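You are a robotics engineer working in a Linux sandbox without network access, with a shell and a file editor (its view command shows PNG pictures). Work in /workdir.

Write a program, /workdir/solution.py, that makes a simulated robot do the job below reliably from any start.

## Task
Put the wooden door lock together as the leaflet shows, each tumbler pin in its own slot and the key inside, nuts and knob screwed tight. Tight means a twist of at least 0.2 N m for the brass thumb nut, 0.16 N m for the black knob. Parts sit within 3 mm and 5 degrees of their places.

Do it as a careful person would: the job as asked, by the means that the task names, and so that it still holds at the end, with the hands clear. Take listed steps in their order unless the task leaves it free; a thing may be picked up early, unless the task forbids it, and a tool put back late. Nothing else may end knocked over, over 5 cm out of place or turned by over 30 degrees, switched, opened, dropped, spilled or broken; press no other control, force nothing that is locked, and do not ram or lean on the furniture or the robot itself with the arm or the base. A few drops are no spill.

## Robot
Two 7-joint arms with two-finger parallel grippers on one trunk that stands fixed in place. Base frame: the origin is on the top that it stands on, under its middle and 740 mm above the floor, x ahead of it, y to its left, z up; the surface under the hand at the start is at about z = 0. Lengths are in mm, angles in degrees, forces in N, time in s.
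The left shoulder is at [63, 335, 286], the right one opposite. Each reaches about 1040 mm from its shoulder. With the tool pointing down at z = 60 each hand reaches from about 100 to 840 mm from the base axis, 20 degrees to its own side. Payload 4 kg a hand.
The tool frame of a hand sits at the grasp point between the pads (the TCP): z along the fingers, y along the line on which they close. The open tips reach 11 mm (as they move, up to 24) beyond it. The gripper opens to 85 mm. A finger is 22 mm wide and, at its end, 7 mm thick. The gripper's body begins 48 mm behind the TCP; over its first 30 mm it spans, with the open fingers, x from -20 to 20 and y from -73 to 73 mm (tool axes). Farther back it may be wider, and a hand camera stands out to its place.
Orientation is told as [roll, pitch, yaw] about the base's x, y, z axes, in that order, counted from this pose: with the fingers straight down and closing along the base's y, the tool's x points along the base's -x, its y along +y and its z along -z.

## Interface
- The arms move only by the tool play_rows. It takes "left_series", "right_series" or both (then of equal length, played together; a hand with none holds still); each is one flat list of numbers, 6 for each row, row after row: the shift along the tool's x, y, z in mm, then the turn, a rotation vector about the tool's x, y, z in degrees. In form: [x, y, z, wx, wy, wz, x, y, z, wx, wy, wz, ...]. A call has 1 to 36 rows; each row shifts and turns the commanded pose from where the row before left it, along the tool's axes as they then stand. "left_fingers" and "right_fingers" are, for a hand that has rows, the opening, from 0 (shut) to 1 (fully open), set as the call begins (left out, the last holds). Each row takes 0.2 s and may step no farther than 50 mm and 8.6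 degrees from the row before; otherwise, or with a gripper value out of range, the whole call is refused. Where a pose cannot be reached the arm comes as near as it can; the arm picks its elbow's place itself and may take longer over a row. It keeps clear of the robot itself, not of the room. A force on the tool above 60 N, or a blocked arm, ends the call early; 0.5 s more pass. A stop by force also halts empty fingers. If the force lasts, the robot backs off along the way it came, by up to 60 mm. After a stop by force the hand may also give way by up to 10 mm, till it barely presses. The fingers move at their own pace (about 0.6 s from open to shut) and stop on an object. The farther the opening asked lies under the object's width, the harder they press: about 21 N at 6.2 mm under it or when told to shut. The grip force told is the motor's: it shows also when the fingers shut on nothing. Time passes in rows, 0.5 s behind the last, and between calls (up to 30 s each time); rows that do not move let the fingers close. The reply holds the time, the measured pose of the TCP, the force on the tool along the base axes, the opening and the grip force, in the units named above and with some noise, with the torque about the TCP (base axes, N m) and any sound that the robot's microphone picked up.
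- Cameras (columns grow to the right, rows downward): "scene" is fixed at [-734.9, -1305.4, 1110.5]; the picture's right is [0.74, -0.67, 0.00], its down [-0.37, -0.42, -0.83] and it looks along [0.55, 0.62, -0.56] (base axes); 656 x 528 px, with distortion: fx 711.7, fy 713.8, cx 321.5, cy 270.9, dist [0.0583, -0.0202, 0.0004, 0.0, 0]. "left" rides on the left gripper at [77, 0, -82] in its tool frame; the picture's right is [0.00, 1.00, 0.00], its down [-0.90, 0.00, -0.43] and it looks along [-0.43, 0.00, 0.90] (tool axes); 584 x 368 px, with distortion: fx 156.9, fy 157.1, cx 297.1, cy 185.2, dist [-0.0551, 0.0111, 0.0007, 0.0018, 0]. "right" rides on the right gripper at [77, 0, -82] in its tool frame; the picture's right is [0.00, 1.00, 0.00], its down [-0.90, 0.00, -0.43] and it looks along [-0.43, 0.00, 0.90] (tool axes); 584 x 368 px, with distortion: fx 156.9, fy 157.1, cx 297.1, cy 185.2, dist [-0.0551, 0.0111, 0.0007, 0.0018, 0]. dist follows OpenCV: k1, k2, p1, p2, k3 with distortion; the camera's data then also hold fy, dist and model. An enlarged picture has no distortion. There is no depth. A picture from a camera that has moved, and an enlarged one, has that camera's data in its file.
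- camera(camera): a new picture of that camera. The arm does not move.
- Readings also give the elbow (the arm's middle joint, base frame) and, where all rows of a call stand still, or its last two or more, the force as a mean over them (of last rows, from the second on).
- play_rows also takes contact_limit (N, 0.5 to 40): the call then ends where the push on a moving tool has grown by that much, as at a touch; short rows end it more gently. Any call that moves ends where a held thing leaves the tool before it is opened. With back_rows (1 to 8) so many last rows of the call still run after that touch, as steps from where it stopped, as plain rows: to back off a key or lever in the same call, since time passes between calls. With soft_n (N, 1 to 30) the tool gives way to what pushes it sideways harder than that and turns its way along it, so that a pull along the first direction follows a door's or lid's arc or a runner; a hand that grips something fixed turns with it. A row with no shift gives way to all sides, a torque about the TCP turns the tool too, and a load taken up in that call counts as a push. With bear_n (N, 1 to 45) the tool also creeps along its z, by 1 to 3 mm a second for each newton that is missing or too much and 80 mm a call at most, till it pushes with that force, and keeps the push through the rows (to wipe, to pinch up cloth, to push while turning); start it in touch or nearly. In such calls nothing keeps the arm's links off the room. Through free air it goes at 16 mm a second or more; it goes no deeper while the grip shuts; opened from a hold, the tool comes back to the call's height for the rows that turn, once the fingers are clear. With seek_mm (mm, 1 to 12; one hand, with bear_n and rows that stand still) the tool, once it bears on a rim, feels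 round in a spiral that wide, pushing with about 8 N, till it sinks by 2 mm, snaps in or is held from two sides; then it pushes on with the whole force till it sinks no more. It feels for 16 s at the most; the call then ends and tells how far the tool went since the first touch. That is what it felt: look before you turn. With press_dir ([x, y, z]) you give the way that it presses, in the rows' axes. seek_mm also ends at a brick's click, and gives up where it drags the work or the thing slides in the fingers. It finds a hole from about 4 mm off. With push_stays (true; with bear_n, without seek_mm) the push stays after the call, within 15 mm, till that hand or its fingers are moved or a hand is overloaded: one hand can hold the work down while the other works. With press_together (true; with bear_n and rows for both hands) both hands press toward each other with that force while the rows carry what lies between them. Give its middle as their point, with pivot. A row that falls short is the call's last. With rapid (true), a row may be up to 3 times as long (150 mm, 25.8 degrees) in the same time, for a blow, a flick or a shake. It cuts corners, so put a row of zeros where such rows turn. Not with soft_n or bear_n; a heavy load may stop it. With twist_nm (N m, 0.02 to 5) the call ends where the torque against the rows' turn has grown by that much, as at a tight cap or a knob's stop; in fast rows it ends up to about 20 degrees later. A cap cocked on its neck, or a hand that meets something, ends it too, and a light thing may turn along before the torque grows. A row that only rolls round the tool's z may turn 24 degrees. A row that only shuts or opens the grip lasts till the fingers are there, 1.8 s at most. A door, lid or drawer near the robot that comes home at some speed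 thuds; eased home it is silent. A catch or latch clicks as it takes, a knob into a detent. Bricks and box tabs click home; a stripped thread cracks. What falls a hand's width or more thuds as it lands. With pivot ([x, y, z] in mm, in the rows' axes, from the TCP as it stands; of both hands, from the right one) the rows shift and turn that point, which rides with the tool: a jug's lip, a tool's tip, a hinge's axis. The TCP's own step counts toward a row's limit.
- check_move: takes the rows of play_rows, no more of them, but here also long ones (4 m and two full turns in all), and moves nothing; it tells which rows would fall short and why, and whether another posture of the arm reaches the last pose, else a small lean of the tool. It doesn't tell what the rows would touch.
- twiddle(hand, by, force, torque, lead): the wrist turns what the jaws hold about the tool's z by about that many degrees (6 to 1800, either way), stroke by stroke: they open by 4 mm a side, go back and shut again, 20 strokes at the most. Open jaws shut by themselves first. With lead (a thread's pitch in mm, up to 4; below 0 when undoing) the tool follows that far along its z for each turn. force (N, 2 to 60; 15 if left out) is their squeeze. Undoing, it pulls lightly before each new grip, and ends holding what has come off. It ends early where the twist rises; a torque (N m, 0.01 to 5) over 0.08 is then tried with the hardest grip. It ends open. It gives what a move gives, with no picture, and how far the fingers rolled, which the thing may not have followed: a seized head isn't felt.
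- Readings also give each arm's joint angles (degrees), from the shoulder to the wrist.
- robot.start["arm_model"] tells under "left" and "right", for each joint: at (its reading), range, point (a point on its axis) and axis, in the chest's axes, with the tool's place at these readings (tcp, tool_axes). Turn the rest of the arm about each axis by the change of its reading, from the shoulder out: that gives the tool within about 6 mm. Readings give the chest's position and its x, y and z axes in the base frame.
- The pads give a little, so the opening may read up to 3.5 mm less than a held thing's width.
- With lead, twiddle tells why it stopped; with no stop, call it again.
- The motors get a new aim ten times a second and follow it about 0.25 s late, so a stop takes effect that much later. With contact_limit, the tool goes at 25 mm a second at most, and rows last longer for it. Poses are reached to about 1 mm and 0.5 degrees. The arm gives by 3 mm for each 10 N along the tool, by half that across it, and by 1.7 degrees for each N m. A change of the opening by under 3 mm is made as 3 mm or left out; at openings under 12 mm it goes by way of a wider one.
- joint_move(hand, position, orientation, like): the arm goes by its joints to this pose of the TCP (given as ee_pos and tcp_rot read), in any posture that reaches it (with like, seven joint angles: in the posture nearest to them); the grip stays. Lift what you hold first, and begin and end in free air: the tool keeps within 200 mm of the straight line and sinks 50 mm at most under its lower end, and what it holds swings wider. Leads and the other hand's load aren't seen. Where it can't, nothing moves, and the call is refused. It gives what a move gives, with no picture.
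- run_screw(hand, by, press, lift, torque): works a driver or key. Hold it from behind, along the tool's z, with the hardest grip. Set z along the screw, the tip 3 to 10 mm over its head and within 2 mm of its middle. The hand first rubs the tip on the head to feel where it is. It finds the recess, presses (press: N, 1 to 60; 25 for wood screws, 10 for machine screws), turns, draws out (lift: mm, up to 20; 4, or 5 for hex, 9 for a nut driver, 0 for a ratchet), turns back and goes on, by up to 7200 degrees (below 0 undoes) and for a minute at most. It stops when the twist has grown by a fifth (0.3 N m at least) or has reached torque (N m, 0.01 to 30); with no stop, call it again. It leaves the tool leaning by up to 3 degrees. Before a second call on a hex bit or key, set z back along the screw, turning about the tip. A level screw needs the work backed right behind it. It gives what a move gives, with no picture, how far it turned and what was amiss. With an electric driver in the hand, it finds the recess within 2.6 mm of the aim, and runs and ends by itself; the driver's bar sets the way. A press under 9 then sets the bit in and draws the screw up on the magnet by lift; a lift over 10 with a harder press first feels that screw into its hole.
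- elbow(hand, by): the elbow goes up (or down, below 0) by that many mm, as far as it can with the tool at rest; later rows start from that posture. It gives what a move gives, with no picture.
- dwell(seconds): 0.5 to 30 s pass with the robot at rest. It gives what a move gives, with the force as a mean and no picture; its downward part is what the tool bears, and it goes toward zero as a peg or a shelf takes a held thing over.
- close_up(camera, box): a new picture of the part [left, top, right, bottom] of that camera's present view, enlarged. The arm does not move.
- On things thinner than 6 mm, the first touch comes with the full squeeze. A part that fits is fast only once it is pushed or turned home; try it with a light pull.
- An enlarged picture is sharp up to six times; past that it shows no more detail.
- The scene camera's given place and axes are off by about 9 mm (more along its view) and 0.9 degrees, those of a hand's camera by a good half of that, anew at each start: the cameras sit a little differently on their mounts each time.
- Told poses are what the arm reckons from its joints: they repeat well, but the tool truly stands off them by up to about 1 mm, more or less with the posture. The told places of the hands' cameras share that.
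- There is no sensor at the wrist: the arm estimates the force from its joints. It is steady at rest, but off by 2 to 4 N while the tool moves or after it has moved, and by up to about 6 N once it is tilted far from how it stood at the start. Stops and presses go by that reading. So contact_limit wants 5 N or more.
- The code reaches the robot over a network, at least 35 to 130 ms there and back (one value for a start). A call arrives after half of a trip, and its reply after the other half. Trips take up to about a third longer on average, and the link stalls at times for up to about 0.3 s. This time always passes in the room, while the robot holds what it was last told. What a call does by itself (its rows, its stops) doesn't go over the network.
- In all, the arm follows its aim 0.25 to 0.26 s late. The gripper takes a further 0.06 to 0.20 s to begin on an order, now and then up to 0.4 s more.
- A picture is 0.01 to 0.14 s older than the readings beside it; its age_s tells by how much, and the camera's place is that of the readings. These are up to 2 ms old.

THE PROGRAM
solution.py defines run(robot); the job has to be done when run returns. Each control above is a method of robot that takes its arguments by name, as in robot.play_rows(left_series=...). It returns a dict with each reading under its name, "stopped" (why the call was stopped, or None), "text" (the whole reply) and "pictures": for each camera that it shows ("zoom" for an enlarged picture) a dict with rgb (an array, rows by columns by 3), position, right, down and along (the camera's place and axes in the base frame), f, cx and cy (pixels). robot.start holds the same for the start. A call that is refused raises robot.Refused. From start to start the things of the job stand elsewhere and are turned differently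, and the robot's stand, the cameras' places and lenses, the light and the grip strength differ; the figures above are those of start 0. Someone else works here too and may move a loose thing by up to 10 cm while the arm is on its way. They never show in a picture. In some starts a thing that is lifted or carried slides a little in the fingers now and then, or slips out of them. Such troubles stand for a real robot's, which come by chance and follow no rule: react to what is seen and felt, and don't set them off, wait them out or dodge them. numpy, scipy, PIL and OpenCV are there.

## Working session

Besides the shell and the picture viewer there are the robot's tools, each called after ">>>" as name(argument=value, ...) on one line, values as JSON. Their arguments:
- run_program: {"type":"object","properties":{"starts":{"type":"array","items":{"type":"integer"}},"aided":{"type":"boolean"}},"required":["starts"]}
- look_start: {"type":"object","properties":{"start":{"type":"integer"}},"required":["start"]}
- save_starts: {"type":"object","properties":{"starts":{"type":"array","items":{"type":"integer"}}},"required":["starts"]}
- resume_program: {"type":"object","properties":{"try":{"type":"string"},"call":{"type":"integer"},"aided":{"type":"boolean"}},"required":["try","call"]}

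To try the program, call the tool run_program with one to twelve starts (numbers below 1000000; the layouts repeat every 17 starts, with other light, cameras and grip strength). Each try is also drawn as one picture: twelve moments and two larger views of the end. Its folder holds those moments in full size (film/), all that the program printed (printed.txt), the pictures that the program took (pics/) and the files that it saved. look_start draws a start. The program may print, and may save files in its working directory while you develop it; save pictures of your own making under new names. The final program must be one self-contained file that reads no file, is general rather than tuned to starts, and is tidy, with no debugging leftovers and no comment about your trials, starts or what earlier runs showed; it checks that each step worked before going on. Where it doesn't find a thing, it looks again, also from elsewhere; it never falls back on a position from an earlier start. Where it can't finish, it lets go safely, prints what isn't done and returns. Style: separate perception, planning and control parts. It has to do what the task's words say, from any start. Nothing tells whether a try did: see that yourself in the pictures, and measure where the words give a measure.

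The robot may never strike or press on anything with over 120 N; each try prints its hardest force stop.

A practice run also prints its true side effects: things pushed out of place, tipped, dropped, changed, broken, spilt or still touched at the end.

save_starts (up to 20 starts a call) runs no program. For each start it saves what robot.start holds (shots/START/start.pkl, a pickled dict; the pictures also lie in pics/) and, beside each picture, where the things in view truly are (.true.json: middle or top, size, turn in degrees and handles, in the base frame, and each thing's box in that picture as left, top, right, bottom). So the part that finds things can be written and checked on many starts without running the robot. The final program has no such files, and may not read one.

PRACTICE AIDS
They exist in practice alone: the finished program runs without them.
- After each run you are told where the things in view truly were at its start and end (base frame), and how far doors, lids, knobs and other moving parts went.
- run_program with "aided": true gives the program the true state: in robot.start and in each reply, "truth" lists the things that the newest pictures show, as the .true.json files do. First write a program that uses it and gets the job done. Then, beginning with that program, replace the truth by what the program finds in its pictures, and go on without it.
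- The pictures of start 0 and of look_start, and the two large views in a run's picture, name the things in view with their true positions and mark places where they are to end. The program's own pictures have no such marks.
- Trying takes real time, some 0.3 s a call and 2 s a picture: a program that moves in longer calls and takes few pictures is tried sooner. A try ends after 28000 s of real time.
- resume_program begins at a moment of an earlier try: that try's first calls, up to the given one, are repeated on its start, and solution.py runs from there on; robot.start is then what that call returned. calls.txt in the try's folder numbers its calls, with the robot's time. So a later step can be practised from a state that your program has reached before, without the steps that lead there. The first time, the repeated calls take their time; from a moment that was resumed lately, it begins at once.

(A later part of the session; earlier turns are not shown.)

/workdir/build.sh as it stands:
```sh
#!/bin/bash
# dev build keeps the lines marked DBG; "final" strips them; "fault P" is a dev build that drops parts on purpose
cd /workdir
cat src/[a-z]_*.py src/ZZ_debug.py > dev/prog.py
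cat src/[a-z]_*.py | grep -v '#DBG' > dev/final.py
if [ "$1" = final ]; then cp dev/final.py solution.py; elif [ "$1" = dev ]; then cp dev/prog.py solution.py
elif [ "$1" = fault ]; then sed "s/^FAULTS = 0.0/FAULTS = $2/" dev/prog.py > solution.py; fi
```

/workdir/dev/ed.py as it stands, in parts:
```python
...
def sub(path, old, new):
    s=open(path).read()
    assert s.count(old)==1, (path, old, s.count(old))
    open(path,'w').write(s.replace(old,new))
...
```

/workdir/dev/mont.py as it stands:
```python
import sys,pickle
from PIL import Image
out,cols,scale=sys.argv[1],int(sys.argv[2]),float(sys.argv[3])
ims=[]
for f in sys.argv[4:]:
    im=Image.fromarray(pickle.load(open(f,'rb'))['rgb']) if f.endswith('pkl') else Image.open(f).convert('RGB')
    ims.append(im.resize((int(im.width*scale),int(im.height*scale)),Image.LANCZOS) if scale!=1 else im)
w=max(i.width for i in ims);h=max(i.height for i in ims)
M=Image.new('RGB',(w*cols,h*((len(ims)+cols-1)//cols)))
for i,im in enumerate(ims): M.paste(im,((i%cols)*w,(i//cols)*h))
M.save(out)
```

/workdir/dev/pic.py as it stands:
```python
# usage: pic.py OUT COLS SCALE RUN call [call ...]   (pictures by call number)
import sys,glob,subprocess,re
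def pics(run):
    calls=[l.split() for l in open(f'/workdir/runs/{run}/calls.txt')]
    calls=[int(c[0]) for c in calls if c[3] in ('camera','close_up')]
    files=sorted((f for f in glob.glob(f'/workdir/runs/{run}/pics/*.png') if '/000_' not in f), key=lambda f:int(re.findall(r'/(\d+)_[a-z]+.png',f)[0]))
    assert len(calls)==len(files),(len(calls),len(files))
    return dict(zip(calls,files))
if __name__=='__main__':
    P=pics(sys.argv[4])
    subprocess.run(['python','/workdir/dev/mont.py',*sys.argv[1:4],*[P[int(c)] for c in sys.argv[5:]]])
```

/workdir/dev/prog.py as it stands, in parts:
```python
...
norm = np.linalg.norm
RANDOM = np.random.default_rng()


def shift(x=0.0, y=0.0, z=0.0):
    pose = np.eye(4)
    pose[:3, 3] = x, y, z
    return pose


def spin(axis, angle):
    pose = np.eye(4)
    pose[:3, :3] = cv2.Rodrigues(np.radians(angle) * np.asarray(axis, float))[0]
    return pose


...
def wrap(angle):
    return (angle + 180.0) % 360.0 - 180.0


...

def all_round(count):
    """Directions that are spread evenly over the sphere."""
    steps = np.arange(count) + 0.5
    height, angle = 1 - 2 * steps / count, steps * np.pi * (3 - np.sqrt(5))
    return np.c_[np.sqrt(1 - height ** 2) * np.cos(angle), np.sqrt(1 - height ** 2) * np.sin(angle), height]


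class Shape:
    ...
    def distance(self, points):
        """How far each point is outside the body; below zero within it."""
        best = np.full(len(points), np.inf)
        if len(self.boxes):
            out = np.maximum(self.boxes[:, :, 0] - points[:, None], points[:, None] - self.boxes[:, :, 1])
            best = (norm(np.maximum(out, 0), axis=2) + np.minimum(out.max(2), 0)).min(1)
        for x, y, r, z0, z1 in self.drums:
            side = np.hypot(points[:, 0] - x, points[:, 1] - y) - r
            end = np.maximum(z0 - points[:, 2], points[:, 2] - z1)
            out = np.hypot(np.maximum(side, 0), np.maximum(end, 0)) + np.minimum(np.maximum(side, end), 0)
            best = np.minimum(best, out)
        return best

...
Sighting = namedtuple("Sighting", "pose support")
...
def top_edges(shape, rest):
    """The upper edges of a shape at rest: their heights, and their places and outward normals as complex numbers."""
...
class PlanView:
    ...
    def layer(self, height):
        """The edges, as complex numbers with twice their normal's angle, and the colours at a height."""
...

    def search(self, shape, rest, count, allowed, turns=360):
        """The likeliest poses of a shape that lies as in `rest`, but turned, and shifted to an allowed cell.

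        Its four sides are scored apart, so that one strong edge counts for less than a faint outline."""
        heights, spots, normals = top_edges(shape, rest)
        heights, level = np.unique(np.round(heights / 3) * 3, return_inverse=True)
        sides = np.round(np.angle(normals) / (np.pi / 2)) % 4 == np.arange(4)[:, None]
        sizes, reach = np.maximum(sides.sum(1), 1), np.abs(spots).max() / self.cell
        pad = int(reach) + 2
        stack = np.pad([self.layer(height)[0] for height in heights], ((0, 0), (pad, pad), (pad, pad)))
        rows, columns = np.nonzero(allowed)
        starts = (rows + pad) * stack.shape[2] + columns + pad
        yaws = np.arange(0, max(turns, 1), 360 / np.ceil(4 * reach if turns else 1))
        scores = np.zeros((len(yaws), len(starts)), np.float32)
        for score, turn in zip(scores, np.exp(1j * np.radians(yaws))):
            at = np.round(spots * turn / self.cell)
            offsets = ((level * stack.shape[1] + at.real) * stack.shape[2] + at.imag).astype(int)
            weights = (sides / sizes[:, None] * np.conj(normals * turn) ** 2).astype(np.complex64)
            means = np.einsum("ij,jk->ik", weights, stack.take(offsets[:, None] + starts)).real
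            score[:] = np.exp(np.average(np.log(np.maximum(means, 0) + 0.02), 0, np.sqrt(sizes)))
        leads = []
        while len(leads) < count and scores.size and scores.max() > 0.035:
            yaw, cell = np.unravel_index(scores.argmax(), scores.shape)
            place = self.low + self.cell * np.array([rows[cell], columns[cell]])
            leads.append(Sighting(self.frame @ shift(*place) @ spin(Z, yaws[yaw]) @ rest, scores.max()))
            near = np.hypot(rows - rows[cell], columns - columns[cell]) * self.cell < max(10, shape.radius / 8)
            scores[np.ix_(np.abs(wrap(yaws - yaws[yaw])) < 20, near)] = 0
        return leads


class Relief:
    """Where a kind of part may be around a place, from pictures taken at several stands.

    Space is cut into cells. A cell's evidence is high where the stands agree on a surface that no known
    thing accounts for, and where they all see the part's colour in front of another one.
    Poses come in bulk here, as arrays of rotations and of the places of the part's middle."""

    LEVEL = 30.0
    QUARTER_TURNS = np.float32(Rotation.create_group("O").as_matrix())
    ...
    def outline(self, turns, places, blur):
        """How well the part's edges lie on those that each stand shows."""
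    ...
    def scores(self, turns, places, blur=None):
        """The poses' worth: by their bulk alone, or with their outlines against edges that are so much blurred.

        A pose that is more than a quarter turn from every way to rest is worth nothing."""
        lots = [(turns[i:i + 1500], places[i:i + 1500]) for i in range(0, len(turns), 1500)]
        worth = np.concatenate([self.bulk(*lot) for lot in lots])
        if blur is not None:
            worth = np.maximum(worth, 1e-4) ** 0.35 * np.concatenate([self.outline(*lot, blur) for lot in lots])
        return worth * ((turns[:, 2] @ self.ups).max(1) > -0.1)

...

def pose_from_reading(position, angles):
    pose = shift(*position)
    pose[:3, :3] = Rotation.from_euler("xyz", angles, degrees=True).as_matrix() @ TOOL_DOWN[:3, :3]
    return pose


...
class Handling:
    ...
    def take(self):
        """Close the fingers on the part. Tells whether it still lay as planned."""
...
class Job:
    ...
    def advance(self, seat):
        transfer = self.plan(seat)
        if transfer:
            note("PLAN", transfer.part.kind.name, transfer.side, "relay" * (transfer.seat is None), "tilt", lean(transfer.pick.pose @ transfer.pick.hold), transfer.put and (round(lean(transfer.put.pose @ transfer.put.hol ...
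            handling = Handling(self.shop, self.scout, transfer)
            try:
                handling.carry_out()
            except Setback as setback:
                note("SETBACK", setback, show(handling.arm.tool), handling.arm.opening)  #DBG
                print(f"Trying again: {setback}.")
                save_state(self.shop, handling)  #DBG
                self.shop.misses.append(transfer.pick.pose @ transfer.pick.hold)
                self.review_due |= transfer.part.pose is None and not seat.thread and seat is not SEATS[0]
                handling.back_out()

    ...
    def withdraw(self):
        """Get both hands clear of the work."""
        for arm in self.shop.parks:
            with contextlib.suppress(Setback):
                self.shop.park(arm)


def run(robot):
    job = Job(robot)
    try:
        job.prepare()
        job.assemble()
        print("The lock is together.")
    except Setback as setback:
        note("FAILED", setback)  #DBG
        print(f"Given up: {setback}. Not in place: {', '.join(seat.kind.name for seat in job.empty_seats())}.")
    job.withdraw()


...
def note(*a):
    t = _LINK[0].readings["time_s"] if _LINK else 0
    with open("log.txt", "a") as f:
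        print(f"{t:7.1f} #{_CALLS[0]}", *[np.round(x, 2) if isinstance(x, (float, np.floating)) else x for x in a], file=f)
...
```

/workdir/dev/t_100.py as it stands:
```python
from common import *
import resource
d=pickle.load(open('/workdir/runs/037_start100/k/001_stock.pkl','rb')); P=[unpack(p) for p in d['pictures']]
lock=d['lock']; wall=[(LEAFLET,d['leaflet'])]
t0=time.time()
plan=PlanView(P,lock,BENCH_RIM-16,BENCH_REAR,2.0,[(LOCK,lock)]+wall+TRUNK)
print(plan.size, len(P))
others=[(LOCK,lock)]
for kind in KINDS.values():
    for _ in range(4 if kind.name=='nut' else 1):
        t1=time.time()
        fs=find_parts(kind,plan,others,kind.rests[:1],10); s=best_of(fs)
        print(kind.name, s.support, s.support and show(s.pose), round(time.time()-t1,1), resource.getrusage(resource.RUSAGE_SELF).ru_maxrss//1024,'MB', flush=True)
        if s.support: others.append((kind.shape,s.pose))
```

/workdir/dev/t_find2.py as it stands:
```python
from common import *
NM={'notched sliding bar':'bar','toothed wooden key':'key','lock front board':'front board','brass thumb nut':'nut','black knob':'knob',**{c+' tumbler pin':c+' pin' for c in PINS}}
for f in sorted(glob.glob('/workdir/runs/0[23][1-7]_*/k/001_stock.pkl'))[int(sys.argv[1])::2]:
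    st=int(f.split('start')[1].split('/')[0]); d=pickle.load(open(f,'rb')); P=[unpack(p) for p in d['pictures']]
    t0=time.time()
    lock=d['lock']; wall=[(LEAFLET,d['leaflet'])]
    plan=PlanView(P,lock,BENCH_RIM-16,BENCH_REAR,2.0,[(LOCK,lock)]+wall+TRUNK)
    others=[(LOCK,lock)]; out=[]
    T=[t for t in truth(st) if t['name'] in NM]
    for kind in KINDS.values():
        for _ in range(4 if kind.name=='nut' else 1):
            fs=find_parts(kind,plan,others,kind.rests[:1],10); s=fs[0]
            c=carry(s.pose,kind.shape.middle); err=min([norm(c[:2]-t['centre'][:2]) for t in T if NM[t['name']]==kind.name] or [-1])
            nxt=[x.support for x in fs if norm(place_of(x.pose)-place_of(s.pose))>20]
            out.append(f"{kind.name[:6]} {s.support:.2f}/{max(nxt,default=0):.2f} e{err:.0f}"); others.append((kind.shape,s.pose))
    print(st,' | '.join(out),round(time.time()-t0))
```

```bash
cd /workdir; cp -r src dev/src_037; cat dev/ed.py; cat > dev/e1.py <<'EOF'
from ed import *
sub(a,'''def all_round(count):''','''def batches(items, size):
    return [items[i:i + size] for i in range(0, len(items), size)]


def all_round(count):''')
sub(a,'''        best = np.full(len(points), np.inf)
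        if len(self.boxes):''','''        if len(points) > BATCH:
            return np.concatenate([self.distance(batch) for batch in batches(points, BATCH)])
        best = np.full(len(points), np.inf)
        if len(self.boxes):''')
sub(a,'''RANDOM = np.random.default_rng()
''','''RANDOM = np.random.default_rng()
# How many points, cells or poses are worked on at a time, to keep the arrays small.
BATCH = 1500
''')
sub(b,'''        lots = [(turns[i:i + 1500], places[i:i + 1500]) for i in range(0, len(turns), 1500)]
''','''        lots = list(zip(batches(turns, BATCH), batches(places, BATCH)))
''')
s=open(b).read()
i=s.index('    def search(self, shape, rest, count, allowed, turns=360):'); j=s.index('class Relief:')
s=s[:i]+'''    def outline_scorer(self, shape, rest, turns):
        """The yaws to try for a shape that lies as in `rest`, and a function that scores them at given cells.

        Its four sides are scored apart, so that one strong edge counts for less than a faint outline."""
        heights, spots, normals = top_edges(shape, rest)
        heights, level = np.unique(np.round(heights / 3) * 3, return_inverse=True)
        sides = np.round(np.angle(normals) / (np.pi / 2)) % 4 == np.arange(4)[:, None]
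        sizes, reach = np.maximum(sides.sum(1), 1), np.abs(spots).max() / self.cell
        pad = int(reach) + 2
        stack = np.pad([self.layer(height)[0] for height in heights], ((0, 0), (pad, pad), (pad, pad)))
        yaws = np.arange(0, max(turns, 1), 360 / np.ceil(4 * reach if turns else 1))
        templates = []
        for turn in np.exp(1j * np.radians(yaws)):
            at = np.round(spots * turn / self.cell)
            offsets = ((level * stack.shape[1] + at.real) * stack.shape[2] + at.imag).astype(int)
            templates.append((offsets, np.complex64(sides / sizes[:, None] * np.conj(normals * turn) ** 2)))

        def scores_at(cells):
            starts = (cells + pad) @ (stack.shape[2], 1)
            means = np.array([(weights @ stack.take(offsets[:, None] + starts)).real for offsets, weights in templates])
            return np.exp(np.average(np.log(np.maximum(means, 0) + 0.02), 1, np.float32(np.sqrt(sizes))))

        return yaws, scores_at

    def search(self, shape, rest, count, allowed, turns=360):
        """The likeliest poses of a shape that lies as in `rest`, but turned, and shifted to an allowed cell."""
        (yaws, scores_at), cells, leads = self.outline_scorer(shape, rest, turns), np.argwhere(allowed), []
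        if not len(cells):
            return leads
        best = np.concatenate([scores_at(batch).max(0) for batch in batches(cells, BATCH)])
        cells = cells[np.argsort(-best)[:2 * BATCH]]
        scores = scores_at(cells)
        while len(leads) < count and scores.max() > 0.035:
            yaw, cell = np.unravel_index(scores.argmax(), scores.shape)
            place = self.low + self.cell * cells[cell]
            leads.append(Sighting(self.frame @ shift(*place) @ spin(Z, yaws[yaw]) @ rest, scores.max()))
            near = norm(cells - cells[cell], axis=1) * self.cell < max(10, shape.radius / 8)
            scores[np.ix_(np.abs(wrap(yaws - yaws[yaw])) < 20, near)] = 0
        return leads


'''+s[j:]
open(b,'w').write(s)
EOF
cd dev; python e1.py; cd ..; ./build.sh; cd dev;  OMP_NUM_THREADS=1 timeout 500 python t_100.py; timeout 500 python t_100.py
```

```text
a,b,c,d,e=[f'/workdir/src/{n}.py' for n in ('a_models','b_perception','c_planning','d_control','e_job')]
def sub(path, old, new):
    s=open(path).read()
    assert s.count(old)==1, (path, old, s.count(old))
    open(path,'w').write(s.replace(old,new))
def span(path, first, after, new):
    s=open(path).read()
    assert s.count(first)==1, (first, s.count(first))
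    i=s.index(first); j=s.index(after,i) if after else len(s)
    open(path,'w').write(s[:i]+new+s[j:])
(573, 418) 8
front board 0.7102577416308121 [186.77 -0.29 0.43 | 0.17 0.08 61.77] 5.1 202 MB
bar 0.8736641494072073 [273.20 704.87 -0.28 | -0.19 0.14 -88.33] 7.1 248 MB
key 0.8204041540751145 [385.62 484.80 0.28 | 0.12 0.06 167.22] 3.9 248 MB
yellow pin 0.7267653849495683 [451.80 854.42 -0.01 | 0.02 0.06 -137.48] 2.4 248 MB
red pin 0.8628321900000222 [564.18 595.78 -0.05 | -0.01 0.00 175.63] 0.1 248 MB
cream pin 0.8468540719931636 [179.93 613.18 0.08 | 0.04 -0.02 -8.70] 1.1 248 MB
black pin 0.8245300284769478 [362.31 814.96 -0.07 | -0.01 0.08 -27.24] 3.6 248 MB
nut 0.896447319440568 [485.15 174.85 -0.01 | 0.00 -0.00 -90.03] 2.9 248 MB
nut 0.8616807260066097 [480.98 310.93 0.06 | 0.01 0.02 -90.04] 1.1 248 MB
nut 0.837141873253691 [479.34 18.11 0.09 | 0.02 -0.00 -90.03] 1.6 248 MB
nut 0.808871111337446 [515.16 -47.68 0.07 | -0.01 0.00 -90.04] 1.4 248 MB
knob 0.8217682909334674 [412.11 692.57 -0.11 | -0.01 0.00 -90.04] 5.0 263 MB
(573, 418) 8
front board 0.7102577416308121 [186.77 -0.29 0.43 | 0.17 0.08 61.77] 5.0 207 MB
bar 0.8736641494072073 [273.20 704.87 -0.28 | -0.19 0.14 -88.33] 7.4 259 MB
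key 0.8204041540751145 [385.62 484.80 0.28 | 0.12 0.06 167.22] 4.0 259 MB
yellow pin 0.7267653849495683 [451.80 854.42 -0.01 | 0.02 0.06 -137.48] 2.3 259 MB
red pin 0.8628321900000222 [564.18 595.78 -0.05 | -0.01 0.00 175.63] 0.1 259 MB
cream pin 0.8468540719931636 [179.93 613.18 0.08 | 0.04 -0.02 -8.70] 1.0 259 MB
black pin 0.8245300284769478 [362.31 814.96 -0.07 | -0.01 0.08 -27.24] 4.3 259 MB
nut 0.896447319440568 [485.15 174.85 -0.01 | 0.00 -0.00 -90.03] 2.9 259 MB
nut 0.8616807260066097 [480.98 310.93 0.06 | 0.01 0.02 -90.04] 1.1 259 MB
nut 0.837141873253691 [479.34 18.11 0.09 | 0.02 -0.00 -90.03] 1.5 259 MB
nut 0.808871111337446 [515.16 -47.68 0.07 | -0.01 0.00 -90.04] 1.4 259 MB
knob 0.8217682909334674 [412.11 692.57 -0.11 | -0.01 0.00 -90.04] 5.1 282 MB
```

```bash
cd /workdir/dev; cat > t_blas.py <<'EOF'
import numpy as np,time
w=(np.random.rand(4,90)+1j).astype(np.complex64); S=(np.random.rand(90,1500)+1j).astype(np.complex64)
for name,f in (('blas',lambda:w@S),('einsum',lambda:np.einsum("ij,jk->ik",w,S))):
    t=time.time(); c=time.process_time()
    for _ in range(2000): f()
    print(name,time.time()-t,time.process_time()-c)
EOF
python t_blas.py; OMP_NUM_THREADS=1 python t_blas.py; python -c "
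import resource
import numpy, cv2, scipy.optimize, scipy.spatial, scipy.ndimage
print(resource.getrusage(resource.RUSAGE_SELF).ru_maxrss//1024, numpy.__version__, issubclass(numpy.linalg.LinAlgError, ValueError))
import prog
print(resource.getrusage(resource.RUSAGE_SELF).ru_maxrss//1024)"; (python t_blas.py & python t_blas.py & python t_blas.py & python t_blas.py & wait)
```

```text
blas 0.16192030906677246 0.325383801
einsum 2.3456509113311768 2.4236762730000003
blas 0.26349496841430664 0.255888778
einsum 2.2664387226104736 2.246321495
90 2.3.5 True
106
blas 3.105640411376953 1.558417978
einsum 5.104682683944702 2.278402686
blas 3.8867459297180176 1.9651704540000001
einsum 4.629159212112427 2.2914109149999997
blas 4.318427324295044 2.226131673
einsum 4.380014419555664 2.325383679
blas 4.149660348892212 2.185044956
einsum 4.525144815444946 2.298138201
```

```bash
cd /workdir/dev; (for i in $(seq 12); do python t_blas.py & done; wait) | sort | awk '{n[$1]++; a[$1]+=$2; c[$1]+=$3} END{for(k in n) print k, a[k]/n[k], c[k]/n[k]}'
```

```text
blas 33.1817 5.69093
einsum 14.9456 2.40696
```

```bash
cd /workdir/dev; cat > e2.py <<'EOF'
from ed import *
sub(b,'''            means = np.array([(weights @ stack.take(offsets[:, None] + starts)).real for offsets, weights in templates])
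''','''            means = np.array([np.einsum("ij,jk->ik", weights, stack.take(offsets[:, None] + starts)).real
                              for offsets, weights in templates])
''')
sub(d,'''def pose_from_reading(position, angles):''','''# The numeric libraries raise the last two on a picture or a plan that gives them nothing to work on.
TROUBLES = (Setback, ValueError, cv2.error)


def pose_from_reading(position, angles):''')
sub(e,'''            except Setback as setback:
                note("SETBACK", setback,''','''            except TROUBLES as setback:
                note("SETBACK", repr(setback),''')
sub(e,'''            except Setback as setback:
                tries[id(seat)] += self.DEAD_END
                note("SETBACK outer", setback)  #DBG''','''            except TROUBLES as setback:
                tries[id(seat)] += self.DEAD_END
                note("SETBACK outer", repr(setback))  #DBG''')
sub(e,'''    except Setback as setback:
        note("FAILED", setback)  #DBG''','''    except TROUBLES as setback:
        note("FAILED", repr(setback))  #DBG''')
sub(e,'''    job.withdraw()''','''    job.withdraw()
    note("MEMORY", __import__("resource").getrusage(0).ru_maxrss // 1024)  #DBG''')
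EOF
python e2.py; cd ..; ./build.sh dev; cd dev;  OMP_NUM_THREADS=1 timeout 500 python t_100.py; cat review.py
```

```text
(573, 418) 8
front board 0.7102577416308121 [186.77 -0.29 0.43 | 0.17 0.08 61.77] 6.2 202 MB
bar 0.8736641494072073 [273.20 704.87 -0.28 | -0.19 0.14 -88.33] 11.2 248 MB
key 0.8204041540751145 [385.62 484.80 0.28 | 0.12 0.06 167.22] 13.2 248 MB
yellow pin 0.7267653849495683 [451.80 854.42 -0.01 | 0.02 0.06 -137.48] 2.5 248 MB
red pin 0.8628321900000222 [564.18 595.78 -0.05 | -0.01 0.00 175.63] 0.2 248 MB
cream pin 0.8468540719931636 [179.93 613.18 0.08 | 0.04 -0.02 -8.70] 2.0 248 MB
black pin 0.8245300284769478 [362.31 814.96 -0.07 | -0.01 0.08 -27.24] 11.1 248 MB
nut 0.896447319440568 [485.15 174.85 -0.01 | 0.00 -0.00 -90.03] 3.0 248 MB
nut 0.8616807260066097 [480.98 310.93 0.06 | 0.01 0.02 -90.04] 1.2 248 MB
nut 0.837141873253691 [479.34 18.11 0.09 | 0.02 -0.00 -90.03] 1.6 248 MB
nut 0.808871111337446 [515.16 -47.68 0.07 | -0.01 0.00 -90.04] 1.5 248 MB
knob 0.8217682909334674 [412.11 692.57 -0.11 | -0.01 0.00 -90.04] 5.2 268 MB
# usage: review.py OUT RUN...   the lock close-up of the last review (7 close-ups running) before the board goes on
import sys,subprocess; sys.path.insert(0,'/workdir/dev')
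from pic import pics
out=[]
for run in sys.argv[2:]:
    C=[l.split() for l in open(f'/workdir/runs/{run}/calls.txt')]; P=pics(run)
    runs=[];i=0
    while i<len(C):
        j=i
        while j<len(C) and C[j][3]=='close_up': j+=1
        if j-i==7 and int(C[i][0])>150: runs.append(int(C[i][0]))
        i=max(j,i+1)
    print(run,runs); out.append(P[runs[0]])
subprocess.run(['python','/workdir/dev/mont.py',sys.argv[1],'2','1',*out])
```

```bash
cd /workdir/dev; (OMP_NUM_THREADS=1 timeout 560 python t_find2.py 0 > /tmp/f0.txt 2>&1 & OMP_NUM_THREADS=1 timeout 560 python t_find2.py 1 > /tmp/f1.txt 2>&1 & wait); cat /tmp/f0.txt /tmp/f1.txt | cut -c1-260
```

```text
(no output)
```

```bash
cd /workdir; python dev/review.py /workdir/pics/rv037.png 037_start99 037_start103; ls -la pics/rv037* ; cat dev/mont.py
```

```text
037_start99 [252]
037_start103 [233]
-rw-r--r-- 1 agent agent 579679 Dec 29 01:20 pics/rv037.png
import sys,pickle
from PIL import Image
out,cols,scale=sys.argv[1],int(sys.argv[2]),float(sys.argv[3])
ims=[]
for f in sys.argv[4:]:
    im=Image.fromarray(pickle.load(open(f,'rb'))['rgb']) if f.endswith('pkl') else Image.open(f).convert('RGB')
    ims.append(im.resize((int(im.width*scale),int(im.height*scale)),Image.LANCZOS) if scale!=1 else im)
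w=max(i.width for i in ims);h=max(i.height for i in ims)
M=Image.new('RGB',(w*cols,h*((len(ims)+cols-1)//cols)))
for i,im in enumerate(ims): M.paste(im,((i%cols)*w,(i//cols)*h))
M.save(out)
```

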